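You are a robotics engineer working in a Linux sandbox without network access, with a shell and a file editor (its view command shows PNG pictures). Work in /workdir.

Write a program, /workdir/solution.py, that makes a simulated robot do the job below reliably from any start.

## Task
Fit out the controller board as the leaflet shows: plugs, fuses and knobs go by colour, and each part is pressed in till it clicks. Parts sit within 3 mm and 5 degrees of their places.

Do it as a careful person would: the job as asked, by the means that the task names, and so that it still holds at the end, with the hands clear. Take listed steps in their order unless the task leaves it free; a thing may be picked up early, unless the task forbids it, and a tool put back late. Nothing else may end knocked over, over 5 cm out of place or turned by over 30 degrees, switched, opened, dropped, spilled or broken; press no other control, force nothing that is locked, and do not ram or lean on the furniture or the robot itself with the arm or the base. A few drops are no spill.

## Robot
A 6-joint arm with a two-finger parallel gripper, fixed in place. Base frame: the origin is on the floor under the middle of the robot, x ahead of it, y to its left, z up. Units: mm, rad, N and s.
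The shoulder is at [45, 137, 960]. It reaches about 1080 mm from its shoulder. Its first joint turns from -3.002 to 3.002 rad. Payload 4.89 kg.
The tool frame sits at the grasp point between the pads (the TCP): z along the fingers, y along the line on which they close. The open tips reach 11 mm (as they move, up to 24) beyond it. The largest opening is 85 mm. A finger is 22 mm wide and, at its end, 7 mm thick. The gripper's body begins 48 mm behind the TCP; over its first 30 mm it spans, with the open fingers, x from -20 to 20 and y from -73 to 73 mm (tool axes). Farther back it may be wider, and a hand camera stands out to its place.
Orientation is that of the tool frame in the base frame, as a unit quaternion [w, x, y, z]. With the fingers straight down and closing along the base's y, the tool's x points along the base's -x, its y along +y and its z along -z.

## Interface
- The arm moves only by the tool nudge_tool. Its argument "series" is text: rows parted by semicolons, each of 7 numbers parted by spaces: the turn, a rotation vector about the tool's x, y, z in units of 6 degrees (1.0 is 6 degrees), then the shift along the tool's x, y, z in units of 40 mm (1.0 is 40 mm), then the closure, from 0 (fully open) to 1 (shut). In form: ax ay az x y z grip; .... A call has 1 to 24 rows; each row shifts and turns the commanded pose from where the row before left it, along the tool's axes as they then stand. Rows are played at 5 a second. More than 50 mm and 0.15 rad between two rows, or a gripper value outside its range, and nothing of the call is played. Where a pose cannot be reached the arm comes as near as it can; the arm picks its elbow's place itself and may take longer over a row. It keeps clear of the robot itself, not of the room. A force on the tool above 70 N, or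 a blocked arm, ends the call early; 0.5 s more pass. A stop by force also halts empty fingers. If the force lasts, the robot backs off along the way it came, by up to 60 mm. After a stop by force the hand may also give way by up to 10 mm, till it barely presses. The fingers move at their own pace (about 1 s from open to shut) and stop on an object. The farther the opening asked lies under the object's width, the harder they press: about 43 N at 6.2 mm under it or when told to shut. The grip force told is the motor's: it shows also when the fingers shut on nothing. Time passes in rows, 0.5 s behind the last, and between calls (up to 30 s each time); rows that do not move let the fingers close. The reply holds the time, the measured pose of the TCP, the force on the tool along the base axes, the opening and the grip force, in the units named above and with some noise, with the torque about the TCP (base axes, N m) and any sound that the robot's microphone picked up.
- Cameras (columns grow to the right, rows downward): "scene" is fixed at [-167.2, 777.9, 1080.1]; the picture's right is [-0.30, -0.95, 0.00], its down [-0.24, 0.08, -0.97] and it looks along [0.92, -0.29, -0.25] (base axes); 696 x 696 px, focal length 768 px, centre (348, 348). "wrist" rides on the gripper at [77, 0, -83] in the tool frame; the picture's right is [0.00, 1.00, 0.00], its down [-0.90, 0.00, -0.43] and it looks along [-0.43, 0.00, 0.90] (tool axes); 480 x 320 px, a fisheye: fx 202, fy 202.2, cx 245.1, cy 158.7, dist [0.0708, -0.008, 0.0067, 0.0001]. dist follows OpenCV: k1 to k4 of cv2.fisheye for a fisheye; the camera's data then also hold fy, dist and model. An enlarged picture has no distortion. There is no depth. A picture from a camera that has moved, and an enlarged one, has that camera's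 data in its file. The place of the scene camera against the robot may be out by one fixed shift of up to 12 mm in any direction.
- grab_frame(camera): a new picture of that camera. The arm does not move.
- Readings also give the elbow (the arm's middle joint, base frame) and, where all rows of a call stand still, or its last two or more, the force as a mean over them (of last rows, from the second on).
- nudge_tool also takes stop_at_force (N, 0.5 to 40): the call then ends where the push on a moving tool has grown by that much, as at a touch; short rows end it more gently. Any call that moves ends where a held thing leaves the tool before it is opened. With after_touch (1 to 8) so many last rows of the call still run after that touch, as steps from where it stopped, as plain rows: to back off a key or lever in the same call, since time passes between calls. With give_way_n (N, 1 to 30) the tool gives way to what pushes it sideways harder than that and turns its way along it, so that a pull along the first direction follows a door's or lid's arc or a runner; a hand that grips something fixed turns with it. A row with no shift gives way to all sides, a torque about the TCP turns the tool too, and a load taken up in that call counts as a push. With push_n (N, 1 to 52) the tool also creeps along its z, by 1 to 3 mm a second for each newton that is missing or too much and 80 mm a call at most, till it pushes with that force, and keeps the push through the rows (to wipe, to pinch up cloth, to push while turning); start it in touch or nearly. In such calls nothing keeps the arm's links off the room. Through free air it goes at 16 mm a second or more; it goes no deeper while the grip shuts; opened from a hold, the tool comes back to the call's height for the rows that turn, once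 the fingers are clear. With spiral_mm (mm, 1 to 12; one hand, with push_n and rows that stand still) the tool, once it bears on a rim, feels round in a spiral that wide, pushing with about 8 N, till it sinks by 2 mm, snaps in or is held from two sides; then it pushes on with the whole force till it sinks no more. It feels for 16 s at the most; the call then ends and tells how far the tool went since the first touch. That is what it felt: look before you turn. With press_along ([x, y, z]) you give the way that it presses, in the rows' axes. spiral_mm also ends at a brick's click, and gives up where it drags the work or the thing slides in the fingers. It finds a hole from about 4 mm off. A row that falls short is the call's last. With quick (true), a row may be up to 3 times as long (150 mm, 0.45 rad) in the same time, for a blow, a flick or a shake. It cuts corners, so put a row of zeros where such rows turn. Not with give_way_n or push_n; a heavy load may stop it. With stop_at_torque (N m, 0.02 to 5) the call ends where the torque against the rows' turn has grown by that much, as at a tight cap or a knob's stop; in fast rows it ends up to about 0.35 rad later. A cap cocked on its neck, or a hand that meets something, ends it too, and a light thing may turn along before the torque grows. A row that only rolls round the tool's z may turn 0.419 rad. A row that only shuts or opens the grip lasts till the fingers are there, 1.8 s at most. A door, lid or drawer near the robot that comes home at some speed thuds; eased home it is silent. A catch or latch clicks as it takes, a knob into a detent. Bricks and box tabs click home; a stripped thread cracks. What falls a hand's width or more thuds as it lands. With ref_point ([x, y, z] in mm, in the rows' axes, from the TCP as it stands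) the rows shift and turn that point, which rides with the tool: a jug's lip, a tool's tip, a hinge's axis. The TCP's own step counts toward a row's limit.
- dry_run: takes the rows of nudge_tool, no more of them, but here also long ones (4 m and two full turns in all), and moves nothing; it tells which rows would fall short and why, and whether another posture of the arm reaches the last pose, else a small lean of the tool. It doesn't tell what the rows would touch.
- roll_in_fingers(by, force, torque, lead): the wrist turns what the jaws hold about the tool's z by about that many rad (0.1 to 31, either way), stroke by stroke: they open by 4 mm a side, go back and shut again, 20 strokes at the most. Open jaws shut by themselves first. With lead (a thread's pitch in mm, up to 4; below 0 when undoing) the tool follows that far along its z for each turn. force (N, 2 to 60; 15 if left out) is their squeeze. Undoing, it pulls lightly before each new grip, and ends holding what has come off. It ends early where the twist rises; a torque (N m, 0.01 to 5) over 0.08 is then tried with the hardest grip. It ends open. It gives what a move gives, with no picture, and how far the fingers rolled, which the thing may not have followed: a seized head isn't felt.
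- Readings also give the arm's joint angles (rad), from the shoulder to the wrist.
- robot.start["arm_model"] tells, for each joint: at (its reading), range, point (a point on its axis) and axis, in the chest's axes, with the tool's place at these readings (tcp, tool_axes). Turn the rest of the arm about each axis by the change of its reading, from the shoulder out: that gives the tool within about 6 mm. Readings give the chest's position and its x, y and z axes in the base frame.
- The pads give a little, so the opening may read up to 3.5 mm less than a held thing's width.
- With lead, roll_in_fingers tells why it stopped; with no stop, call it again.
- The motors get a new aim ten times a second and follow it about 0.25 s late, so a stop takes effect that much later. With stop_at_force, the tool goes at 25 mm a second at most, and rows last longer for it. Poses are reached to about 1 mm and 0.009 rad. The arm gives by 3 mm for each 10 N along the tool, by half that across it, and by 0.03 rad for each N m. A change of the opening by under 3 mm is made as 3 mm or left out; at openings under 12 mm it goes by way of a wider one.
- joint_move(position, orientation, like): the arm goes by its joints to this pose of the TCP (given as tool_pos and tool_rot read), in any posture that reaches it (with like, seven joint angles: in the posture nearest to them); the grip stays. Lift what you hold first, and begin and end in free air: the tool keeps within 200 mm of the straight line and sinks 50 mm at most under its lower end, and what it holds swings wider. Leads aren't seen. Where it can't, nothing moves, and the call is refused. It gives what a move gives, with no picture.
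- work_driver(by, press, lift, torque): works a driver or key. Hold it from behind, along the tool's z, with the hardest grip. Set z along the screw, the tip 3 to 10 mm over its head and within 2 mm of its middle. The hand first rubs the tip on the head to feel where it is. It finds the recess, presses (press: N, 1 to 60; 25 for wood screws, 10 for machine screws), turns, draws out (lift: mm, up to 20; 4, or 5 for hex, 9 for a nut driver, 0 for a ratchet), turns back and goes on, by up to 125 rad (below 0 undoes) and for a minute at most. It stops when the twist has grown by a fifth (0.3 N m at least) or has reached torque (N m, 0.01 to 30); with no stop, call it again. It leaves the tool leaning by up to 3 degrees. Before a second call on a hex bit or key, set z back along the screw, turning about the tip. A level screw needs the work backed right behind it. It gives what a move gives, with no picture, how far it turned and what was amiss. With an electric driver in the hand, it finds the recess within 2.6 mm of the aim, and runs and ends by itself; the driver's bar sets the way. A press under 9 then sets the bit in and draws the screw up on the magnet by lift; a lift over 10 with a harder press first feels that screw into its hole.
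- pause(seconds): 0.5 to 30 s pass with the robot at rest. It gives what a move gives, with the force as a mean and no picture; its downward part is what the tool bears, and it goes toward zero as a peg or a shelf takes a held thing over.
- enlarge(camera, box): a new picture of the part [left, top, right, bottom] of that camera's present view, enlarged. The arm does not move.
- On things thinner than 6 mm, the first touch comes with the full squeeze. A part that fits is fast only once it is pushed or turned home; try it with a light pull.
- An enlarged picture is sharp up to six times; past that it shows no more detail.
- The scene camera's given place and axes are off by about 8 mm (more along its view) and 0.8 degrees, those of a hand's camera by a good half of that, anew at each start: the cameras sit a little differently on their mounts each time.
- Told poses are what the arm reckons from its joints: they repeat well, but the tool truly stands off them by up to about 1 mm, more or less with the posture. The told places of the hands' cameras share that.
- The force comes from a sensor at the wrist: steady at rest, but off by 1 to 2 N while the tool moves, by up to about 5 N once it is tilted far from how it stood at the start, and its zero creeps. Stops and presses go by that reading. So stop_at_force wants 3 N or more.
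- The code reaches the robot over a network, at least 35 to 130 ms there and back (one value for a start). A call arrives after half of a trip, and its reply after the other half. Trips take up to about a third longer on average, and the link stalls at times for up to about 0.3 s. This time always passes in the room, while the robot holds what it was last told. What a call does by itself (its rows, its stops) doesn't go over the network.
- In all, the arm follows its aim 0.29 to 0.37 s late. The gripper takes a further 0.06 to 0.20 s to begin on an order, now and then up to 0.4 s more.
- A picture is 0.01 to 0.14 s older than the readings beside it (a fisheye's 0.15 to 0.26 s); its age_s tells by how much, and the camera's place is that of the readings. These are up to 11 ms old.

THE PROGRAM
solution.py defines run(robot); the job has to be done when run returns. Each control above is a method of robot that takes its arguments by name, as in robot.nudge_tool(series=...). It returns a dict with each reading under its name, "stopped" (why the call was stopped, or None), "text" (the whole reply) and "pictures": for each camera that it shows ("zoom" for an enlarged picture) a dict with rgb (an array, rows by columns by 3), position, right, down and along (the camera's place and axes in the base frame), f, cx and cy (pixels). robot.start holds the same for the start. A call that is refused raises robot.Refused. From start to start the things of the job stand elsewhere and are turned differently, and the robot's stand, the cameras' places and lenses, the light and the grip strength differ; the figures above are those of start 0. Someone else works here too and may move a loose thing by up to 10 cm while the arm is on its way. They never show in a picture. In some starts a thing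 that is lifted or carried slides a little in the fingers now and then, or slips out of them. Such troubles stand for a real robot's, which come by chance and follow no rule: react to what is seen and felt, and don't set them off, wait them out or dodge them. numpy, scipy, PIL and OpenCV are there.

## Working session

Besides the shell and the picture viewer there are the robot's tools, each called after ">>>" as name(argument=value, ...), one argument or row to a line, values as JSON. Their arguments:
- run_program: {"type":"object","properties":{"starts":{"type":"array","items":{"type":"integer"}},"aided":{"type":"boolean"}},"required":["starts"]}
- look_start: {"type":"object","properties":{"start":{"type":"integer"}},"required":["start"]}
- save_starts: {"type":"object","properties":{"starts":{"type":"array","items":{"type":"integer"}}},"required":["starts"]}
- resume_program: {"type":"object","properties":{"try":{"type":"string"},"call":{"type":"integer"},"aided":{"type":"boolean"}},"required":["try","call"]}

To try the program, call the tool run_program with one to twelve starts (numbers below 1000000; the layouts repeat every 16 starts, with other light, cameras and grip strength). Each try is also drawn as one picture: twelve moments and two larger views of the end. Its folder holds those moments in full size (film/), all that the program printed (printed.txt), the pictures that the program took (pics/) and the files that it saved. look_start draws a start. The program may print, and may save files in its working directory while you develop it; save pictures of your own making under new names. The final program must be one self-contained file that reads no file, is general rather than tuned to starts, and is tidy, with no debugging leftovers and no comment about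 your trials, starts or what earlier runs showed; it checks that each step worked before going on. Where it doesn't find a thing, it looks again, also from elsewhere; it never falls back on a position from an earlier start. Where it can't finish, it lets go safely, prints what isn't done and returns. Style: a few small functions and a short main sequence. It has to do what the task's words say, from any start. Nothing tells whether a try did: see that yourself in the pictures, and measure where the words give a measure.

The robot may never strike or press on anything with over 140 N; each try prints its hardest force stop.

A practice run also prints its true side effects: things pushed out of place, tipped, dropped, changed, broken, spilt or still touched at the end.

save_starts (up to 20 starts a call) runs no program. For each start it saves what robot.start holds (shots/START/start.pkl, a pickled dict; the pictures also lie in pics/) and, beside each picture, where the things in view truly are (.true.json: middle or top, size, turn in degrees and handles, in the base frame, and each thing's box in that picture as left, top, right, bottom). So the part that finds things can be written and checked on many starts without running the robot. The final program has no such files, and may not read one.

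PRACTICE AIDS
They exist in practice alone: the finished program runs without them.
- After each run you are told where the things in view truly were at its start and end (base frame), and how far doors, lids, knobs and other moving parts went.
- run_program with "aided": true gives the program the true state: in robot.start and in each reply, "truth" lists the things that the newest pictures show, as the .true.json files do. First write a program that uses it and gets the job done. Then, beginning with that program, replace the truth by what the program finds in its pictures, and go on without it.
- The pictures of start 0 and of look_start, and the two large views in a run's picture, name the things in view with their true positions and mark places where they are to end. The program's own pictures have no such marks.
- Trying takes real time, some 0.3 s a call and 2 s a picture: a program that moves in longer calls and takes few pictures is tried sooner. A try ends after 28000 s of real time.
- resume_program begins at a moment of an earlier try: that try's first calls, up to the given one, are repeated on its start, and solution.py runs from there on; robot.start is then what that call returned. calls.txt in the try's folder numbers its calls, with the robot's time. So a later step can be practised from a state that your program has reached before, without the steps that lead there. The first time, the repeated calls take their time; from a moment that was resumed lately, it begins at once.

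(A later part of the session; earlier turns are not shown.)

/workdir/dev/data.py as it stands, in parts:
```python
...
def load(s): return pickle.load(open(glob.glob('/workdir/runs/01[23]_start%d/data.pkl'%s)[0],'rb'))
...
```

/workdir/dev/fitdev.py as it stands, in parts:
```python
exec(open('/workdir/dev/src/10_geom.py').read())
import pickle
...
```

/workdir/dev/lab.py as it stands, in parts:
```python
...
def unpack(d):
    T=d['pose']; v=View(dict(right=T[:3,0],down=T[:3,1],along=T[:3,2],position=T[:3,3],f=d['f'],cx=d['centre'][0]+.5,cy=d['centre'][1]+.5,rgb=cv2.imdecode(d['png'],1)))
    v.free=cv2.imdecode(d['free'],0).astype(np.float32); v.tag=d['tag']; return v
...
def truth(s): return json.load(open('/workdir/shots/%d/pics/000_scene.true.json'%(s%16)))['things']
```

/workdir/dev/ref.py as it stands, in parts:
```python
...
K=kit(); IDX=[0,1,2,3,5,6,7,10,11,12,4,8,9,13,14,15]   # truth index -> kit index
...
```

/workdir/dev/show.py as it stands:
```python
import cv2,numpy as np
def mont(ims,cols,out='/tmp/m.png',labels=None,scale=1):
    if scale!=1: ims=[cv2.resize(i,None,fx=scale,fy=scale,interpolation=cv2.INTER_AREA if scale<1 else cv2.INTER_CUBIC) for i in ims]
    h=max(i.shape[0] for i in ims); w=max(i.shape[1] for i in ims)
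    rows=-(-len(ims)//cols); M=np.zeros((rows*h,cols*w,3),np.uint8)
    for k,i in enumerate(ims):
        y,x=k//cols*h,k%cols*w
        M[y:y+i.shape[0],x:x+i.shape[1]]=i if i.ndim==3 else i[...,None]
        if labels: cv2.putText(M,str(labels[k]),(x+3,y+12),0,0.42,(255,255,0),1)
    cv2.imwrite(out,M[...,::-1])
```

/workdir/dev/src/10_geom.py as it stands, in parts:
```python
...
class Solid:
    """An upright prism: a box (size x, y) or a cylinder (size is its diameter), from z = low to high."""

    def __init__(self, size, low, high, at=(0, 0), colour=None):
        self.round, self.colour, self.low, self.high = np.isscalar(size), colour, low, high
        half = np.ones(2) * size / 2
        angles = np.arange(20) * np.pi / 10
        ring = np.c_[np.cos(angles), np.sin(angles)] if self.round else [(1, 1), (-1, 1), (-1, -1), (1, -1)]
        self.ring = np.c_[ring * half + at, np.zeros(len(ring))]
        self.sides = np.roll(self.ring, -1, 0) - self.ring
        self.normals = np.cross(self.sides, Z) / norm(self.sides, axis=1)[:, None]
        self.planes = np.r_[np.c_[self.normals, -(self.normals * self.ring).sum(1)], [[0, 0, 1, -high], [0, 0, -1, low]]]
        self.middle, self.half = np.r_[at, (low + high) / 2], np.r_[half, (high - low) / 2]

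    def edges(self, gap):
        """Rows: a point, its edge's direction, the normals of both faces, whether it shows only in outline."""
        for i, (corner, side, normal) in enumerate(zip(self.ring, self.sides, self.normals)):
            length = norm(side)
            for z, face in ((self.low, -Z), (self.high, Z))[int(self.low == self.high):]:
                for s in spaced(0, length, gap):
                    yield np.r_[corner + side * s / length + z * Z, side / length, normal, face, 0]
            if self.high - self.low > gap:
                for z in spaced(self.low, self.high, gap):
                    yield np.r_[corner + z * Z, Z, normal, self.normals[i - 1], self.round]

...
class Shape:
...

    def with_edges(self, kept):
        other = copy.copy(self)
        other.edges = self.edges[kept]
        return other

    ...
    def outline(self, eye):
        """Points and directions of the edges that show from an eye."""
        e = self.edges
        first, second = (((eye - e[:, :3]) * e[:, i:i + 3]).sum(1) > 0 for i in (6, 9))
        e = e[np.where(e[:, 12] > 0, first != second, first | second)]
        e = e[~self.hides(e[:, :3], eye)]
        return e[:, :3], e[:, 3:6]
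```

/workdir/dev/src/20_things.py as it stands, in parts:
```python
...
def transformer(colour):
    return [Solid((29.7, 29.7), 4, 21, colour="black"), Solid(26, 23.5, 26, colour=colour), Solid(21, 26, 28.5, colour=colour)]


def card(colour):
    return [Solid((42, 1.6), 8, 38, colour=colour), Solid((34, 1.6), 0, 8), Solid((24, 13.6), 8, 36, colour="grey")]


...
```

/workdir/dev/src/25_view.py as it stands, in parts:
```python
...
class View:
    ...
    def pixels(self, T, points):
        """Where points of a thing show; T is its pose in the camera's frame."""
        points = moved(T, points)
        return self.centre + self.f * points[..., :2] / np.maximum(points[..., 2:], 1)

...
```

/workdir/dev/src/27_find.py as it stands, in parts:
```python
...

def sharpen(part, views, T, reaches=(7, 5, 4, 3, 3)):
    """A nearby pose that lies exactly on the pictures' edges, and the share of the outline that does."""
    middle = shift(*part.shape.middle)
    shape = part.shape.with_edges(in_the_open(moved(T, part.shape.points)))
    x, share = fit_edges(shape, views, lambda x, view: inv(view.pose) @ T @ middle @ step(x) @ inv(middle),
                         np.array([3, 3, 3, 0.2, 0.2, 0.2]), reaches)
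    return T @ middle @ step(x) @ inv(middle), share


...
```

```bash
cd /workdir/dev; cat src/30_hand.py src/40_cell.py lab.py data.py; cat ../solution.py
```

```text
# ---------------------------------------------------------------- the arm and its hand

DOWN = turn(Y, 180)


class Trouble(Exception):
    """A step did not work out."""


def tip(width):
    """How far the fingertips reach beyond the TCP: they swing on an arc."""
    return np.sqrt(57.15 ** 2 - (width / 2 - 6.2) ** 2) - 33.15


@functools.cache
def fingers(width):
    """Pads and their backings, in the tool frame."""
    end = tip(width)
    return Shape([Solid(size, end - 37.5, end - short, (0, side * (width / 2 + out))) for side in (-1, 1)
                  for size, out, short in (((22, 6.5), 3.25, 0), ((14.5, 7), 10, 6.5))], gap=2)


@functools.cache
def body(width):
    """Points on the rest of the hand: knuckles, links, housing, plug box and camera."""
    solids = [*(Solid((28, 30), tip(width) - 60, tip(width) - 36.5, (0, side * (width / 2 + 15))) for side in (-1, 1)),
              Solid((40, min(width + 84, 146)), -55, -35), Solid((40, 146), -100, -55), Solid(80, -200, -100),
              Solid((24, 34), -120, -83, (-42, 0)), Solid((34, 30), -115, -81, (80, 0))]
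    return np.array([row[:3] for solid in solids for row in (*solid.edges(9), *solid.skin(18))])


class Hand:
    """Moves the tool. Poses are given in the work frame, which is the base frame until the board is found."""

    def __init__(self, robot):
        self.robot, self.reading, self.frame, self.closure = robot, robot.start, np.eye(4), 0.0
        self.lens = robot.start["pictures"]["wrist"]
        self.camera, self.camera_error = inv(self.pose) @ camera_pose(self.lens), np.eye(4)
        model = robot.start["arm_model"]
        points, across = np.array(model["point"] + [model["tcp"]]), np.array(model["axis"][1])
        self.side, self.inset = (points[6] - points[[0, 4]]) @ across
        points -= np.outer((points - points[0]) @ across, across)
        self.shoulder = points[1] + robot.start["chest position"]
        self.arm = norm(points[1] - points[3]) + norm(points[3] - points[4])
        self.wrist = norm(np.cross(points[5] - points[7], model["axis"][6]))
        self.length = abs((points[5] - points[7]) @ model["axis"][6])

    @property
    def pose(self):
        w, x, y, z = self.reading["tool_rot"]
        return inv(self.frame) @ pose(Rotation.from_quat([x, y, z, w]).as_matrix(), self.reading["tool_pos"])

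    @property
    def width(self):
        return self.reading["gripper_width"]

    def posture(self, T):
        """For tool poses: whether the arm reaches them, its last joint's angle and the middles of its wrist joints."""
        T = self.frame @ T
        axis = T[..., :3, 2]
        second = T[..., :3, 3] - self.length * axis
        out = second - self.shoulder
        swing = np.arctan2(out[..., 1], out[..., 0]) - np.arcsin(np.minimum(self.side / norm(out[..., :2], axis=-1), 1))
        across = np.stack([-np.sin(swing), np.cos(swing), 0 * swing], -1)
        link = np.cross(across, axis)
        bend = norm(link, axis=-1)
        link = link / np.maximum(bend, 1e-9)[..., None]
        first = second + self.wrist * link
        stretch = norm(first - self.inset * across - self.shoulder, axis=-1)
        roll = np.arctan2(-(link * T[..., :3, 1]).sum(-1), (link * T[..., :3, 0]).sum(-1))
        fine = (stretch < self.arm - 12) & (stretch > 300) & (bend > 0.35) & (abs(roll) < 2.98)
        joints = np.stack([second, first, first - self.inset * across], -2)
        return fine, roll, moved(inv(self.frame), joints)

    def way(self, *poses, stride=48, sweep=0.14):
        """Steps through poses: straight, and rolling the way round that the last joint allows."""
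        steps = []
        for start, goal in zip(poses, poses[1:]):
            ends = []
            for T in (start, goal):
                axis = np.cross(-Z, T[:3, 2])
                lean = axis * np.arctan2(norm(axis), -T[2, 2]) / max(norm(axis), 1e-9)
                upright = Rotation.from_rotvec(-lean).as_matrix() @ T[:3, :3] @ DOWN[:3, :3]
                ends.append(np.r_[T[:3, 3], lean, np.arctan2(upright[1, 0], upright[0, 0])])
            change = ends[1] - ends[0]
            rolled = self.posture(start)[1] - self.posture(goal)[1]
            change[6] += 2 * np.pi * np.round((rolled - change[6]) / (2 * np.pi))
            count = int(max(norm(change[:3]) / stride, (norm(change[3:6]) + abs(change[6])) / sweep)) + 1
            q = ends[0] + np.outer(np.arange(1, count + 1) / count, change)
            steps.append(step(q[:, :6]) @ turn(Z, np.degrees(q[:, 6])) @ DOWN)
        return np.concatenate(steps)

    def follow(self, poses, rest=2, **options):
        """Plays poses as rows, then rests; tells why it was stopped, if it was."""
        poses = np.array([self.pose, *poses])
        steps = unstep(inv(poses[:-1]) @ poses[1:]) if len(poses) > 1 else []
        rows = [[*s[3:] / np.radians(6), *s[:3] / 40, self.closure] for s in [*steps, *np.zeros((rest, 6))]]
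        for first in range(0, len(rows), 24):
            series = ";".join(" ".join(f"{value:.5f}" for value in row) for row in rows[first:first + 24])
            self.reading = self.robot.nudge_tool(series=series, **options)
            if self.reading["stopped"]:
                break
        return self.reading["stopped"]

    def go(self, goal, stride=48, **options):
        return self.follow(self.way(self.pose, goal, stride=stride), **options)

    def open_to(self, width):
        self.closure = float(np.clip(1 - width / 85, 0, 1))
        return self.follow([], rest=1)

    def enlarge(self, point, half):
        """An enlarged picture round a point, as the hand camera sees it now."""
        x, y, z = moved(inv(self.pose @ self.camera @ self.camera_error), point)
        lens, angle = self.lens, np.arctan2(np.hypot(x, y), z)
        radius = lens["f"] * angle * np.polyval([*lens["dist"][::-1], 1], angle ** 2)
        centre = np.array([lens["cx"], lens["cy"]]) + radius * np.array([x, y]) / max(np.hypot(x, y), 1e-9)
        centre = np.clip(centre, half, np.array(lens["rgb"].shape[1::-1]) - half).astype(int)
        box = [int(value) for value in (*centre - half, *centre + half)]
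        return View(self.robot.enlarge(camera="wrist", box=box)["pictures"]["zoom"], inv(self.frame), self.camera_error)
# ---------------------------------------------------------------- moving about and looking

CARRY = 70
SLANTS = np.array([turn(Z, round_) @ turn(Y, slant) @ turn(Z, roll) @ DOWN for slant in range(0, 61, 10)
                   for round_ in range(0, 360, 20 if slant else 360) for roll in range(0, 360, 15)])


class Cell:
    """The hand, and what is known of the table."""

    def __init__(self, robot):
        self.hand, self.parts, self.held = Hand(robot), kit(), None
        self.leaflet = shift(115, 118, 0) @ turn(X, -30)
        self.map()

    def map(self, but=None):
        """Renews the relief from the parts' poses."""
        parts = [(solid, part.pose) for part in self.parts if part.pose is not None and part is not but for solid in part.shape.solids]
        self.relief = Relief(FLOORS + HOLDERS + BOARD.solids + OUTSKIRTS, [(LEAFLET.solids[0], self.leaflet), *parts])

    def room(self, poses, width):
        """Whether the arm reaches these poses with its wrist and the hand's body clear of everything."""
        fine, _, joints = self.hand.posture(poses)
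        round_joint = 62 * np.array([-Z, Y, (Y - Z) / 2 ** 0.5, (X - Z) / 2 ** 0.5, (-X - Z) / 2 ** 0.5])
        wrist = joints[:, :, None] + round_joint
        fine &= (wrist[..., 2] > self.relief.under(wrist, 7)).all((1, 2))
        fine[fine] = self.relief.gap(poses[fine], body(round(width)), 7) > 5
        return fine

    def route(self, goal):
        """A way to a pose that passes over everything on the table, or None."""
        hand, width = self.hand, round(self.hand.width)
        points = np.r_[fingers(width).points[::4], body(width), self.held if self.held is not None else np.zeros((0, 3))]
        middle = shift(0, -60, 170) @ turn(Z, 90) @ DOWN
        for extra, detour in itertools.product((0, 50), ([], [middle])):
            ends = [raised(T, max(0, CARRY - moved(T, points)[:, 2].min())) for T in (hand.pose, goal)]
            dip = CARRY - moved(hand.way(ends[0], *detour, ends[1]), points)[..., 2].min()
            ends = [raised(T, max(0, dip) + extra) for T in ends]
            over = hand.way(ends[0], *detour, ends[1], stride=15, sweep=0.07)
            if self.room(over, width).all() and (self.relief.gap(over, points, 7) > 5).all():
                return hand.way(hand.pose, ends[0], *detour, ends[1], goal)
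        return None

    def travel(self, goals):
        """Goes to the first of these poses to which there is a way."""
        for goal in goals:
            way = self.route(goal)
            if way is not None:
                stopped = self.hand.follow(way, rest=3)
                if stopped:
                    raise Trouble(stopped)
                return
        raise Trouble("there is no way there")

    def look(self, point, side, distance=175, half=40):
        """An enlarged picture of a point, taken from as near to a direction as can be."""
        hand = self.hand
        if hand.closure > 0:
            hand.open_to(85)
        poses = np.concatenate([shift(*point) @ SLANTS @ shift(0, 0, -far) @ inv(hand.camera) for far in (distance, distance + 60)])
        off = np.arccos(np.clip(-(poses @ hand.camera)[:, :3, 2] @ side / norm(side), -1, 1))
        swing = norm(poses[:, :3, 2] - hand.pose[:3, 2], axis=1) + abs(hand.posture(poses)[1] - hand.posture(hand.pose)[1])
        cost = off + 0.05 * swing + 0.15 * (1 + poses[:, 2, 2]) + np.repeat((0, 0.25), len(SLANTS))
        poses = poses[np.argsort(cost)]
        poses = poses[self.room(poses, 85)]
        self.travel(poses[self.relief.gap(poses, fingers(85).points[::4], 7) > 25][:40])
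        view = hand.enlarge(point, half)
        view.cover(fingers(85).solids, hand.pose)
        return view


def green_patches(view):
    """Outlines of the green patches in a picture, the largest first."""
    red, green, blue = cv2.split(view.soft ** 2)
    mask = cv2.morphologyEx(((green > 1.25 * red) & (green > 1.1 * blue) & (green > 0.1)).astype(np.uint8), cv2.MORPH_CLOSE, np.ones((9, 9)))
    outlines = cv2.findContours(mask, cv2.RETR_EXTERNAL, cv2.CHAIN_APPROX_NONE)[0]
    return [outline[:, 0] for outline in sorted(outlines, key=cv2.contourArea, reverse=True)[:3]]


def find_board(hand, height=772):
    """Sets the work frame roughly, from a look down on the green board. height is a first guess."""
    scene = View(hand.robot.start["pictures"]["scene"])
    spots = [scene.on_level(patch, height).mean(0) for patch in green_patches(scene)]
    for spot in spots + [turn(Z, angle)[:3, 0] * 750 + height * Z for angle in (35, 15, 55, -5)]:
        facing = turn(Z, np.degrees(np.arctan2(spot[1], spot[0])))
        above = shift(*spot) @ facing @ shift(-80, 0, 250) @ DOWN
        if not hand.posture(above)[0] or hand.go(above, rest=3):
            continue
        view = hand.enlarge(spot, 100)
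        for patch in green_patches(view):
            middle, sides, angle = cv2.minAreaRect(view.on_level(patch, height)[:, :2].astype(np.float32))
            scale = np.sqrt(214 * 144 / max(np.prod(sides), 1))
            if abs(scale - 1) < 0.25 and abs(max(sides) * scale - 214) < 12:
                eye = view.pose[:3, 3]
                frame = shift(*eye + (np.r_[middle, height] - eye) * scale - PCB * Z) @ turn(Z, angle + 90 * (sides[0] < sides[1]))
                hand.frame = frame @ turn(Z, 180 * (frame[:3, 1] @ facing[:3, 0] < 0))
                return
    raise Trouble("the board was not found")


def toward(bearing, slant):
    return (turn(Z, bearing) @ turn(Y, slant))[:3, 2]


def calibrate(cell):
    """Finds the board's exact pose and the hand camera's true place on the tool from views all round."""
    sights = ((-60, -90, 50), (60, -90, 0), (60, -20, 50), (-60, 0, 20), (0, 70, 30), (60, 130, 30), (-60, 180, 50), (60, 200, 10))
    views = [cell.look((x, 0, PCB), toward(bearing, slant), 220, 70) for x, bearing, slant in sights]

    def board(x):
        return shift(*x[6:9]) @ turn(Z, x[9])

    doubt = np.array([6, 6, 6, 0.01, 0.01, 0.01, 10, 10, 10, 3])
    x, share = fit_edges(BOARD, views, lambda x, view: inv(view.pose @ step(x[:6])) @ board(x), doubt, (8, 8, 6, 4, 3, 3), slide=44)
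    cell.hand.frame, cell.hand.camera_error = cell.hand.frame @ board(x), cell.hand.camera_error @ step(x[:6])
    return share > 0.4, x, share, views


def survey(cell):
    """Pictures of the whole working area, each place from two sides."""
    rows = [(x, y, 10) for x, ys in zip(range(-360, 361, 180), itertools.cycle(((-105, 80), (80, -105)))) for y in ys]
    return [cell.look(point, toward(bearing, 20), 260, 75) for bearing, points in ((170, rows), (10, rows[::-1])) for point in points]
import sys,pickle,time,glob,os,json
sys.path.insert(0,'/workdir/dev')
for _f in sorted(glob.glob('/workdir/dev/src/*.py')): exec(compile(open(_f).read(),_f,'exec'))
np.set_printoptions(precision=2,suppress=True,linewidth=150)
def say(h,msg=''):
    r=h.reading; extra={k:v for k,v in r.items() if k in('heard',) or k.startswith('out of')}
    print(f"{r['time_s']:.1f} {msg} p={h.pose[:3,3]} F={inv(h.frame)[:3,:3]@r['wrist_force']} w={h.width} g={r['finger_force']} {(r['stopped'] or '')[:50]} {extra or ''}")
def pack(v): return dict(pose=v.pose,f=v.f,centre=v.centre,png=cv2.imencode('.png',v.rgb)[1],free=cv2.imencode('.png',v.free.astype(np.uint8))[1],tag=getattr(v,'tag',None))
def unpack(d):
    T=d['pose']; v=View(dict(right=T[:3,0],down=T[:3,1],along=T[:3,2],position=T[:3,3],f=d['f'],cx=d['centre'][0]+.5,cy=d['centre'][1]+.5,rgb=cv2.imdecode(d['png'],1)))
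    v.free=cv2.imdecode(d['free'],0).astype(np.float32); v.tag=d['tag']; return v
def draw(v,shape,T,crop=None,size=None,im=None,col=(255,0,255)):
    C=inv(v.pose)@T; P,D=shape.outline(inv(C)[:3,3]); im=v.rgb.copy() if im is None else im; uv=v.pixels(C,P)
    if crop:
        c=v.pixels(C,shape.middle); k=size/(2*crop); A=np.array([[k,0,size/2-k*c[0]],[0,k,size/2-k*c[1]]]); im=cv2.warpAffine(im,A,(size,size),flags=cv2.INTER_CUBIC); uv=uv*k+A[:,2]
    for p in np.clip(uv,-1e4,1e4): cv2.circle(im,tuple(int(q) for q in np.round(p*16)),10,col,-1,cv2.LINE_AA,4)
    return im
def truth(s): return json.load(open('/workdir/shots/%d/pics/000_scene.true.json'%(s%16)))['things']
exec(open('/workdir/dev/lab.py').read())
from show import mont
STARTS=[16,33,2,3,4,5,6,23,8,9,10,11,12,13,14,15]
def load(s): return pickle.load(open(glob.glob('/workdir/runs/01[23]_start%d/data.pkl'%s)[0],'rb'))
def ortho(views,T,ur,vr,s=1):
    u,v=np.meshgrid(np.arange(ur[0],ur[1],1/s),np.arange(vr[1],vr[0],-1/s)); P=np.stack([u,v,0*u],-1)
    acc=np.zeros(P.shape,np.float32); W=np.zeros(u.shape,np.float32)+1e-6
    for w in views:
        px=w.pixels(inv(w.pose)@T,P); k=sample(w.free,px)*np.exp(-norm(px-240,axis=-1)/15); acc+=sample(w.rgb,px)*k[...,None]*1e6; W+=k*1e6
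    return (acc/W[...,None]).astype(np.uint8)
exec(open('/workdir/dev/lab.py').read())
def run(robot):
    t=time.process_time(); cell=Cell(robot); h=cell.hand; s=int(os.getcwd().split('start')[-1])
    find_board(h)
    ok,x,share,views=calibrate(cell); print(ok,x[:3],x[3:6]*1000,share,unstep(h.frame)[:3],np.degrees(unstep(h.frame)[5]))
    D=dict(frame=h.frame,x=x,survey=[pack(v) for v in survey(cell)],close={})
    D['leaflet']=[pack(cell.look((u,130,25),toward(-90,30),280,90)) for u in (-150,350)]
    P=[moved(inv(h.frame),np.array(t['centre'])) for t in truth(s)]
    order=np.argsort([p[0] for p in P])
    for k,side in enumerate(((0,35),(90,30),(180,35),(-90,30))):
        for i in order[::(-1)**(k+1)]:
            try: D['close'].setdefault(int(i),[]).append(pack(cell.look(P[i],toward(*side))))
            except Trouble as e: print(i,side,e)
    pickle.dump(D,open('data.pkl','wb')); print(h.reading['time_s'],time.process_time()-t)
```

```bash
cd /workdir/dev; cat t_close.py t_find.py ref.py v2.py show.py exp1.py; python3 -c "
import json
for t in json.load(open('/workdir/shots/0/pics/000_scene.true.json'))['things']: print(t)"
```

```text
exec(open('t_find.py').read().split('def go')[0])
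out={}
for s in STARTS[int(sys.argv[1])::2]:
    D=load(s); line=[]; t=time.time()
    for i in range(16):
        p=K[IDX[i]]; V=[unpack(d) for k,d in enumerate(D['close'][i]) if str(k) in sys.argv[2]]
        sc,T,q=locate(p,V,moved(R[s,i][0],p.shape.middle)+RANDOM.normal(size=3)*2); out[s,i]=(T,q,sc)
        d,a=diff(p,T,R[s,i][0]); ref=likeness(p,V,R[s,i][0][None],.3)[0]
        line.append('%.2f'%q+('[%s d%.1f a%d %d ref %d]'%(p.name,d,a,sc,ref) if d>.6 or a>3 else ''))
    print(s,'%.0fs'%(time.time()-t),' '.join(line),flush=True)
pickle.dump(out,open('close%s.pkl'%sys.argv[1],'wb'))
__name__='x'; exec(open('ref.py').read())
R={**pickle.load(open('ref0.pkl','rb')),**pickle.load(open('ref1.pkl','rb'))}
def diff(p,A,B):
    d=norm(moved(A,p.shape.middle)-moved(B,p.shape.middle))
    if p.kind is knob: return d,np.degrees(np.arccos(np.clip(A[:3,2]@B[:3,2],-1,1)))
    return d,min(np.degrees(norm(unstep(inv(A)@B@turn(Z,a))[3:])) for a in range(0,360,90 if p.kind is transformer else 180))
def go(s):
    D=load(s); V=[unpack(d) for d in D['survey']]
    for v in V: v.cover(LEAFLET.solids,shift(115,118,0)@turn(X,-30))
    P=kit(); t=time.time(); found=find(P,V,[]); line=[]
    for k,p in enumerate(P):
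        if p.pose is None: line.append('[%s none]'%p.name); continue
        c=[(diff(p,p.pose,R[s,i][0]),i) for i in range(16) if K[IDX[i]].name==p.name]; (d,a),i=min(c)
        line.append('%d/%.2f'%p.score+('[%s %d d%.1f a%d q%.2f]'%(p.name,i,d,a,R[s,i][1]) if d>1.5 or a>8 else ''))
    print(s,len(found),'%.0fs'%(time.time()-t),' '.join(line),flush=True)
    return [p.pose for p in P]
if sys.argv[0].endswith('t_find.py'):
    out={s:go(s) for s in STARTS[int(sys.argv[1])::2]}; pickle.dump(out,open('found%s.pkl'%sys.argv[1],'wb'))
exec(open('data.py').read())
K=kit(); IDX=[0,1,2,3,5,6,7,10,11,12,4,8,9,13,14,15]   # truth index -> kit index
def refine(shape,T,views,reaches,slide=0):
    C=T@shift(*shape.middle); back=shift(*-shape.middle)
    x,q=fit_edges(shape,views,lambda x,v:inv(v.pose)@C@step(x)@back,np.array([5,5,5,.3,.3,.3]),reaches,slide); return C@step(x)@back,q
if __name__=='__main__':
  out={}
  for s in STARTS[int(sys.argv[1])::2]:
    D=load(s); line=[]
    for i,t in enumerate(truth(s)):
        V=[unpack(d) for d in D['close'][i]]; sh=K[IDX[i]].shape; c=inv(D['frame'])@shift(*t['centre']); best=[]
        tl=t['tilt']; opts=[turn(X,tl),turn(X,-tl)] if tl else [np.eye(4)]
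        if tl>40 and i<7: opts+=[turn(Z,a)@turn(Y,b*tl) for a in(0,90) for b in(1,-1)]
        for R in opts:
            best.append(refine(sh,c@turn(Z,t['yaw'])@R@shift(*-sh.middle),V,(16,10,6,4)))
        T,q=max(best,key=lambda b:b[1]); T,q=refine(sh,T,V,(10,7,5,4,3,3)); out[s,i]=(T,q); line.append('%.2f'%q)
    print(s,' '.join(line),flush=True)
  pickle.dump(out,open('ref%s.pkl'%sys.argv[1],'wb'))
exec(open('t_find.py').read().split('def go')[0])
C={**pickle.load(open('close0.pkl','rb')),**pickle.load(open('close1.pkl','rb'))}
ims=[];lab=[]
for s,i in eval(sys.argv[1]):
    D=load(s); p=K[IDX[i]]
    for d in D['close'][i]:
        v=unpack(d); ims.append(draw(v,p.shape,C[s,i][0],190,380)); lab.append((s,i))
mont(ims,4,labels=lab)
import cv2,numpy as np
def mont(ims,cols,out='/tmp/m.png',labels=None,scale=1):
    if scale!=1: ims=[cv2.resize(i,None,fx=scale,fy=scale,interpolation=cv2.INTER_AREA if scale<1 else cv2.INTER_CUBIC) for i in ims]
    h=max(i.shape[0] for i in ims); w=max(i.shape[1] for i in ims)
    rows=-(-len(ims)//cols); M=np.zeros((rows*h,cols*w,3),np.uint8)
    for k,i in enumerate(ims):
        y,x=k//cols*h,k%cols*w
        M[y:y+i.shape[0],x:x+i.shape[1]]=i if i.ndim==3 else i[...,None]
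        if labels: cv2.putText(M,str(labels[k]),(x+3,y+12),0,0.42,(255,255,0),1)
    cv2.imwrite(out,M[...,::-1])
exec(open('/workdir/dev/lab.py').read())
W=shift(686.06,515.83,750)@turn(Z,-45)
P0={k:inv(W)@v for k,v in pickle.load(open('/workdir/dev/poses0.pkl','rb')).items()}
P0[3]=shift(-148,62,7)
shots=[]
def grasp(alpha,side,y,z):
    a=np.radians(alpha); zt=-np.array([0,np.cos(a),np.sin(a)]); xt=side*np.array([0,-np.sin(a),np.cos(a)])
    return pose(np.c_[xt,np.cross(zt,xt),zt],np.array([0,y,z])-23.6*zt)
def zoom(h,P,half=40,tag=None):
    c=moved(inv(h.pose@h.camera),np.array(P,float)); L=h.lens; r=np.hypot(*c[:2]); th=np.arctan2(r,c[2]); k=L['dist']
    td=th*(1+k[0]*th**2+k[1]*th**4+k[2]*th**6+k[3]*th**8)
    u,v=np.array([L['cx'],L['cy']])+L['f']*td*c[:2]/r; u=np.clip(u,half,480-half); v=np.clip(v,half,320-half)
    p=h.robot.enlarge(camera='wrist',box=[int(u-half),int(v-half),int(u+half),int(v+half)])['pictures']['zoom']
    shots.append(dict(p,tag=tag,tool=h.pose,w=h.width)); pickle.dump(shots,open('shots.pkl','wb'))
def up(T,z): return shift(0,0,z)@T
def travel(h,T,z=150):
    a=up(h.pose,max(0,z-h.pose[2,3])); b=up(T,max(0,z-T[2,3]))
    h.go(a,b,T,rest=2)
def pick(h,i,G,w):
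    T=P0[i]@G; print('pick',i,h.posture(T)[:2]); travel(h,up(T,30)); h.open_to(w+9); h.go(T,stride=4,stop_at_force=5,rest=2); say(h,'at grasp'); print(unstep(inv(T)@h.pose))
    h.open_to(0); say(h,'closed'); Gm=inv(P0[i])@h.pose; Gm[0,3]=0
    h.go(up(h.pose,40),stride=15); say(h,'lifted')
    return Gm
def place(h,G,S,w,tag,clear=14):
    T=S@G; print('place',h.posture(T)[:2]); travel(h,up(T,clear)); print(unstep(inv(up(T,clear))@h.pose)); zoom(h,S[:3,3]+(0,0,15),tag=tag+' hover')
    h.go(up(T,-3),stride=1.5,stop_at_force=4,rest=2); say(h,'touch'); print('part',unstep(inv(S)@h.pose@inv(G)))
    zoom(h,S[:3,3]+(0,0,12),tag=tag+' touch')
    h.open_to(w+5); say(h,'open'); h.go(h.pose@shift(0,0,-30),stride=10); zoom(h,S[:3,3]+(0,0,12),tag=tag+' loose')
def press(h,S,top,tag,yaw=0):
    T=shift(*S[:3,3])@shift(0,0,top+23.6)@turn(Z,yaw)@DOWN
    travel(h,up(T,16),100); h.open_to(0)
    h.go(up(T,-3),stride=1.5,stop_at_force=4,rest=2); say(h,'press touch'); print('above seat',h.pose[2,3]-T[2,3])
    for k in range(12):
        h.reading=h.robot.nudge_tool(series='0 0 0 0 0 0.04 1;0 0 0 0 0 0 1;0 0 0 0 0 0 1'); say(h,'%.2f'%(h.pose[2,3]-T[2,3]))
        if h.reading['wrist_force'][2]>42: break
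    print(h.reading['text'])
    h.go(up(T,10),stride=5); h.go(up(T,-3),stride=1.5,stop_at_force=4,rest=2); print('above seat',h.pose[2,3]-T[2,3])
    h.go(up(T,45),rest=2); zoom(h,S[:3,3]+(0,0,12),tag=tag+' done')
def seat(u,v,z,yaw=180): return shift(u,v,22+z)@turn(Z,yaw)
{'name': 'green terminal plug', 'centre': [547.0, 813.0, 758.0], 'size': [16.0, 14.0, 22.0], 'yaw': 94.0, 'tilt': 97, 'foot_top_z': [750.0, 767.0], 'box': [70, 482, 89, 502]}
{'name': 'orange terminal plug', 'centre': [562.0, 752.0, 763.0], 'size': [24.0, 14.0, 22.0], 'yaw': -30.0, 'tilt': 90, 'foot_top_z': [756.0, 770.0], 'box': [129, 464, 159, 486]}
{'name': 'blue terminal plug', 'centre': [641.0, 721.0, 758.0], 'size': [24.0, 14.0, 22.0], 'yaw': -62.0, 'tilt': 64, 'foot_top_z': [746.0, 770.0], 'box': [155, 437, 184, 457]}
{'name': 'grey terminal plug', 'centre': [625.0, 665.0, 768.0], 'size': [31.0, 14.0, 22.0], 'yaw': -45.0, 'tilt': 0, 'foot_top_z': [757.0, 779.0], 'box': [207, 425, 234, 448]}
{'name': 'white relay', 'centre': [457.0, 608.0, 764.0], 'size': [22.0, 17.0, 29.0], 'yaw': 94.0, 'tilt': 90, 'foot_top_z': [756.0, 773.0], 'box': [293, 485, 324, 515]}
{'name': 'white relay', 'centre': [505.0, 645.0, 764.0], 'size': [22.0, 17.0, 29.0], 'yaw': 175.0, 'tilt': 90, 'foot_top_z': [756.0, 773.0], 'box': [244, 471, 276, 498]}
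{'name': 'white relay', 'centre': [692.0, 678.0, 758.0], 'size': [22.0, 17.0, 29.0], 'yaw': -96.0, 'tilt': 90, 'foot_top_z': [750.0, 767.0], 'box': [192, 418, 211, 440]}
{'name': 'red fuse', 'centre': [479.0, 566.0, 753.0], 'size': [19.0, 6.0, 19.0], 'yaw': -141.0, 'tilt': 90, 'foot_top_z': [750.0, 756.0], 'box': [331, 491, 356, 506]}
{'name': 'blue fuse', 'centre': [505.0, 559.0, 759.0], 'size': [19.0, 6.0, 19.0], 'yaw': 27.0, 'tilt': 90, 'foot_top_z': [756.0, 762.0], 'box': [332, 472, 357, 485]}
{'name': 'yellow fuse', 'centre': [360.0, 672.0, 753.0], 'size': [19.0, 6.0, 19.0], 'yaw': 120.0, 'tilt': 90, 'foot_top_z': [750.0, 756.0], 'box': [245, 565, 277, 585]}
{'name': 'plug-in transformer', 'centre': [642.0, 392.0, 765.0], 'size': [30.0, 30.0, 29.0], 'yaw': 66.0, 'tilt': 4, 'foot_top_z': [750.0, 781.0], 'box': [427, 400, 452, 429]}
{'name': 'purple driver card', 'centre': [817.0, 404.0, 763.0], 'size': [42.0, 14.0, 38.0], 'yaw': 48.0, 'tilt': 90, 'foot_top_z': [756.0, 770.0], 'box': [365, 368, 400, 384]}
{'name': 'purple driver card', 'centre': [886.0, 277.0, 763.0], 'size': [42.0, 14.0, 38.0], 'yaw': 94.0, 'tilt': 90, 'foot_top_z': [756.0, 770.0], 'box': [425, 351, 458, 365]}
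{'name': 'red knob', 'centre': [846.0, 247.0, 764.0], 'size': [20.0, 20.0, 16.0], 'yaw': -31.0, 'tilt': 0, 'foot_top_z': [756.0, 772.0], 'box': [464, 356, 478, 369]}
{'name': 'white knob', 'centre': [757.0, 355.0, 764.0], 'size': [20.0, 20.0, 16.0], 'yaw': -45.0, 'tilt': 0, 'foot_top_z': [756.0, 772.0], 'box': [422, 378, 437, 393]}
{'name': 'blue knob', 'centre': [794.0, 242.0, 758.0], 'size': [20.0, 20.0, 16.0], 'yaw': 23.0, 'tilt': 0, 'foot_top_z': [750.0, 766.0], 'box': [483, 369, 497, 383]}
```

View /workdir/start0/pics/000_scene.png

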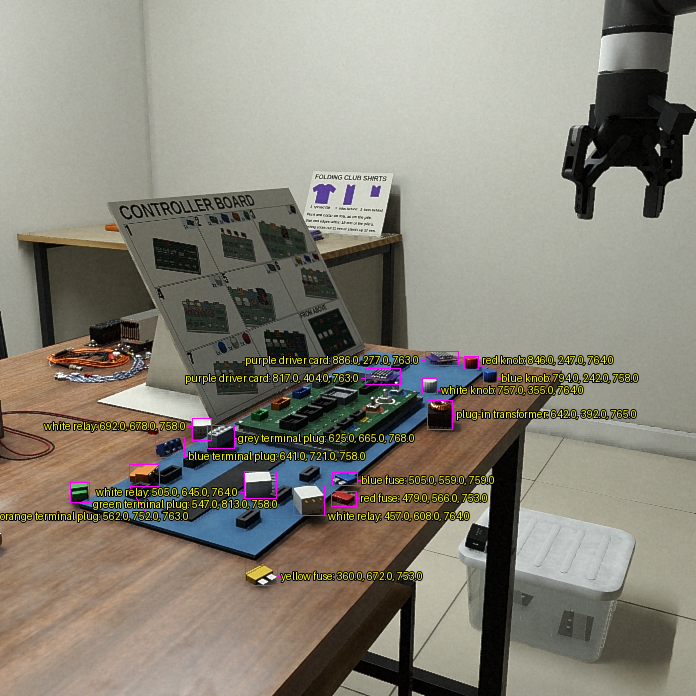

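```bash
cd /workdir/dev; export OMP_NUM_THREADS=1 OPENBLAS_NUM_THREADS=1; cat > v3.py <<'E'
exec(open('t_find.py').read().split('def go')[0])
C={**pickle.load(open('close0.pkl','rb')),**pickle.load(open('close1.pkl','rb'))}
ims=[];lab=[]
for s,i in eval(sys.argv[1]):
    D=load(s); p=K[IDX[i]]
    for d in D['close'][i]:
        v=unpack(d); Cc=inv(v.pose)@C[s,i][0]; c=v.pixels(Cc,p.shape.middle); crop=170;size=380;k=size/(2*crop); A=np.array([[k,0,size/2-k*c[0]],[0,k,size/2-k*c[1]]])
        ims.append(cv2.warpAffine((np.sqrt(v.rgb/255.)*255).astype(np.uint8),A,(size,size),flags=cv2.INTER_CUBIC)); lab.append((s,i))
mont(ims,4,labels=lab)
E
python3 v3.py "[(16,11),(3,12),(16,10)]"; python3 - <<'E'
exec(open('/workdir/dev/data.py').read())
for s in range(16):
    T=truth(s); print(s,[(T[i]['tilt'],T[i]['foot_top_z'][0]-750) for i in (10,11,12)])
E
```

```text
0 [(4, 0.0), (90, 6.0), (90, 6.0)]
1 [(14, -1.0), (90, 6.0), (77, -2.0)]
2 [(7, 6.0), (90, 6.0), (89, -3.0)]
3 [(0, 6.0), (88, 5.0), (90, 6.0)]
4 [(0, 6.0), (90, 6.0), (90, 0.0)]
5 [(14, -1.0), (98, -1.0), (89, 4.0)]
6 [(0, 9.0), (90, 6.0), (90, 6.0)]
7 [(7, 6.0), (90, 6.0), (90, -2.0)]
8 [(14, -1.0), (73, -3.0), (97, -2.0)]
9 [(0, 0.0), (82, 4.0), (90, 6.0)]
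10 [(0, 6.0), (90, 6.0), (84, -2.0)]
11 [(0, 0.0), (90, 9.0), (79, -3.0)]
12 [(0, 6.0), (96, 6.0), (76, -3.0)]
13 [(14, -1.0), (76, -4.0), (90, 9.0)]
14 [(5, 0.0), (90, 6.0), (90, 6.0)]
15 [(0, 6.0), (90, 0.0), (100, -1.0)]
```

View /tmp/m.png

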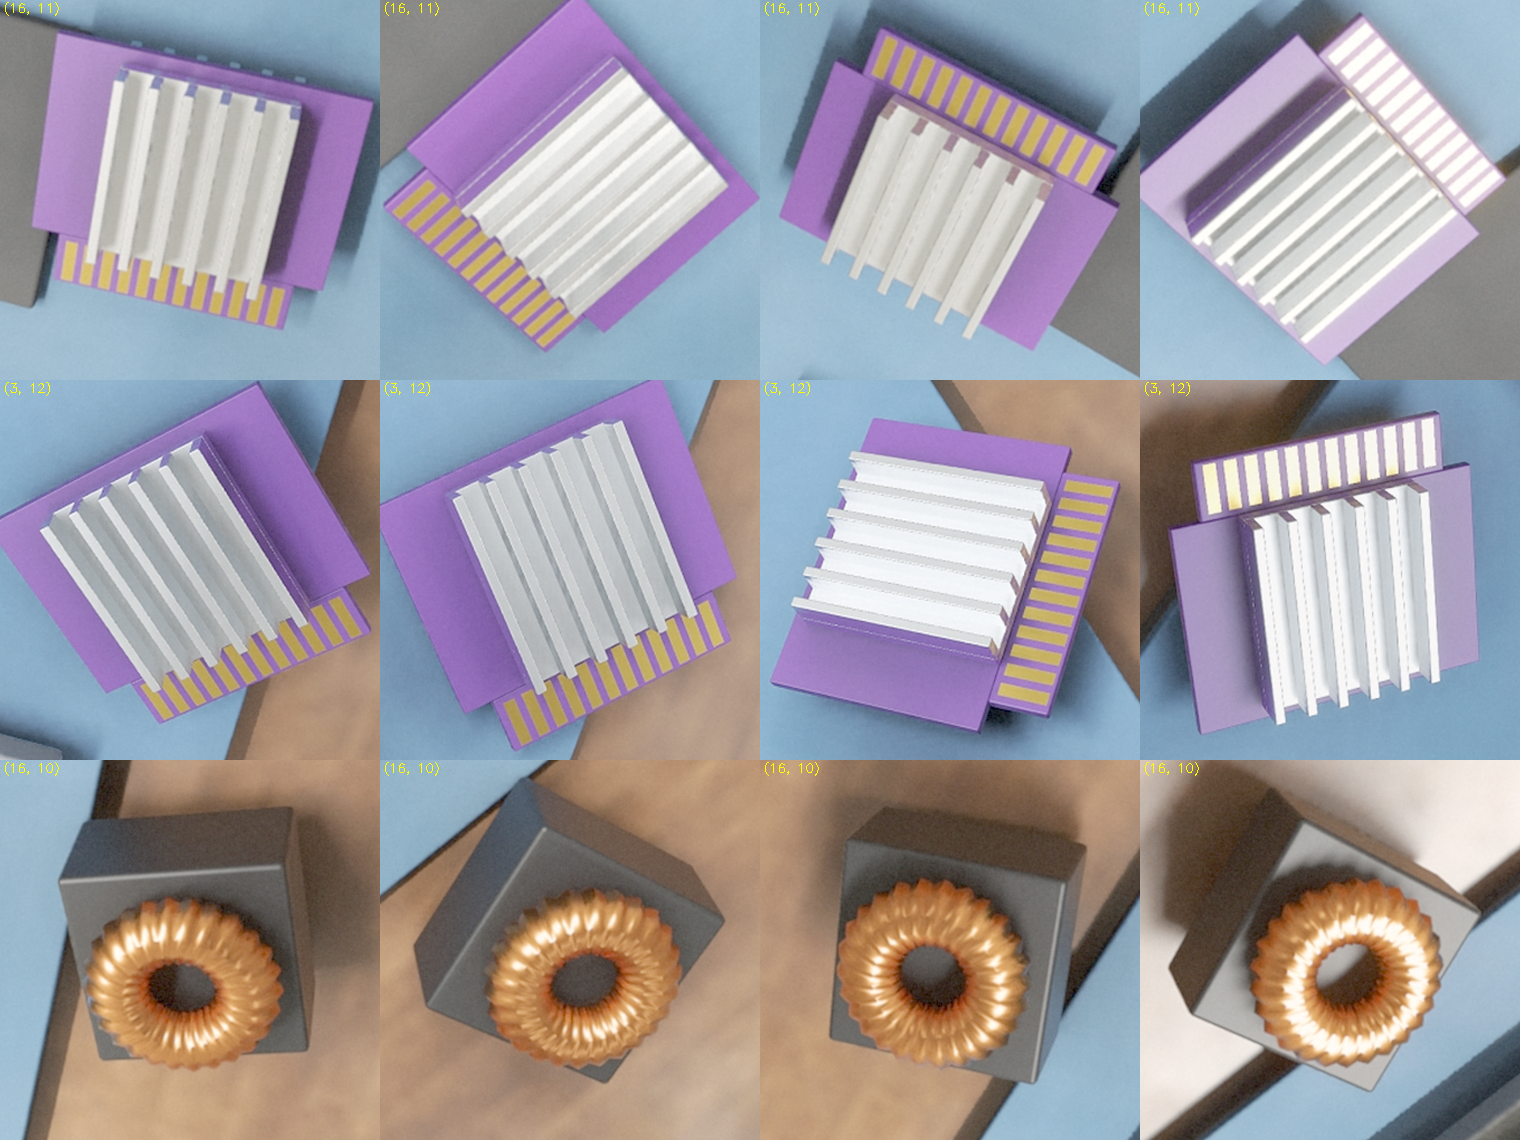

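```bash
cd /workdir/dev; export OMP_NUM_THREADS=1 OPENBLAS_NUM_THREADS=1; python3 - <<'E'
import re
p='src/10_geom.py'; s=open(p).read()
s=s.replace('''    """An upright prism: a box (size x, y) or a cylinder (size is its diameter), from z = low to high."""

    def __init__(self, size, low, high, at=(0, 0), colour=None):
        self.round, self.colour, self.low, self.high = np.isscalar(size), colour, low, high
''','''    """An upright prism: a box (size x, y) or a cylinder (size is its diameter), from z = low to high.
    One that is not exact only stands for the bulk of something more intricate."""

    def __init__(self, size, low, high, at=(0, 0), colour=None, exact=True):
        self.round, self.colour, self.low, self.high, self.exact = np.isscalar(size), colour, low, high, exact
''')
s=s.replace('''"""Rows: a point, its edge's direction, the normals of both faces, whether it shows only in outline."""''','''"""Rows: a point, its edge's direction, both faces' normals, whether it shows only in outline, whether it is exact."""''')
s=s.replace("normal, face, 0]","normal, face, 0, self.exact]").replace("self.normals[i - 1], self.round]","self.normals[i - 1], self.round, self.exact]")
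s=s.replace('''        other.edges = self.edges[kept]
''','''        other.edges = self.edges[kept & (self.edges[:, 13] > 0)]
''').replace('''    def with_edges(self, kept):
''','''    def with_edges(self, kept=True):
        """The same shape with only those of these edges that are exact."""
''')
open(p,'w').write(s)
p='src/20_things.py'; s=open(p).read()
s=s.replace('''    return [Solid((29.7, 29.7), 4, 21, colour="black"), Solid(26, 23.5, 26, colour=colour), Solid(21, 26, 28.5, colour=colour)]''','''    return [Solid((29.7, 29.7), 4, 21, colour="black"), Solid(26, 23.5, 26, colour=colour, exact=False),
            Solid(21, 26, 28.5, colour=colour, exact=False)]''')
s=s.replace('''Solid((24, 13.6), 8, 36, colour="grey")]''','''Solid((24, 13.6), 9, 35, colour="grey", exact=False)]''')
open(p,'w').write(s)
p='src/27_find.py'; s=open(p).read()
s=s.replace("reaches=(7, 5, 4, 3, 3))","reaches=(12, 9, 7, 5, 4, 3, 3))")
open(p,'w').write(s)
E
(python3 t_close.py 0 013 > /tmp/c0.txt &  python3 t_close.py 1 013 > /tmp/c1.txt; wait); cat /tmp/c0.txt /tmp/c1.txt;  python3 v2.py "[(16,11),(3,12),(16,10)]"
```

```text
16 13s 0.80 0.71 0.74 0.84 0.75 0.71 0.82 0.75[red fuse d0.4 a3 681 ref 653] 0.75 0.78 0.63 0.78 0.69 0.64 0.54 0.64
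2 12s 0.90 0.76 0.89 0.85 0.75 0.77 0.77 0.85 0.73 0.86 0.78 0.83 0.83[purple card d0.5 a10 1740 ref 1113] 0.66 0.61 0.67
4 13s 0.81 0.76 0.75 0.82 0.81 0.88 0.71 0.76 0.80 0.73 0.78 0.79 0.70 0.64 0.58 0.56
6 14s 0.62 0.72[orange plug d0.6 a4 1032 ref 943] 0.72 0.71 0.77 0.84 0.88 0.77 0.82 0.89 0.68 0.88 0.77 0.57 0.67 0.59
8 13s 0.90 0.85 0.77 0.67 0.82 0.65 0.77 0.88 0.85 0.75 0.79 0.78 0.91 0.63 0.63 0.59
10 13s 0.76 0.88 0.80 0.72 0.06[white relay d20.8 a95 -453 ref -759] 0.82 0.66 0.72 0.75 0.56 0.82 0.79 0.73 0.60 0.59 0.58
12 13s 0.65 0.76 0.60 0.63 0.75 0.70 0.75 0.72 0.61[blue fuse d1.0 a1 393 ref 354] 0.74 0.76 0.71 0.55 0.56 0.45 0.51
14 12s 0.79 0.83 0.64 0.81 0.74 0.70 0.72 0.84 0.80 0.74 0.79 0.78 0.78 0.66 0.60 0.61
33 13s 0.81 0.86 0.80 0.69 0.90 0.85 0.80 0.80 0.81 0.82 0.84 0.62 0.75 0.45 0.57 0.57
3 13s 0.84 0.75 0.81 0.73 0.59 0.75 0.85 0.82 0.79 0.81 0.80 0.72 0.71 0.57 0.59 0.56
5 12s 0.74 0.82 0.75 0.72 0.72 0.66 0.72 0.81 0.86 0.85 0.82 0.77[purple card d0.7 a0 1882 ref 1761] 0.79 0.61 0.56 0.63
23 14s 0.78 0.88 0.78 0.69 0.68 0.72 0.87 0.81 0.81 0.85 0.88 0.76 0.81[purple card d0.7 a0 2063 ref 2056] 0.59 0.62 0.58[blue knob d0.2 a3 739 ref 675]
9 13s 0.82 0.80 0.70 0.79 0.83 0.79 0.72[white relay d1.2 a71 1265 ref 573] 0.71 0.67 0.86 0.76 0.87 0.63 0.56 0.56 0.63
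11 13s 0.63 0.64 0.58 0.75 0.76 0.84 0.79 0.71 0.81 0.83 0.64 0.76 0.77 0.63 0.56 0.55
13 12s 0.67 0.72 0.72 0.75 0.80 0.79 0.78 0.83 0.83 0.81 0.77 0.90 0.84 0.57 0.54 0.59
15 12s 0.89 0.81 0.81 0.78 0.77 0.72 0.71 0.87 0.82 0.81 0.78 0.74 0.77 0.62 0.63 0.58
```

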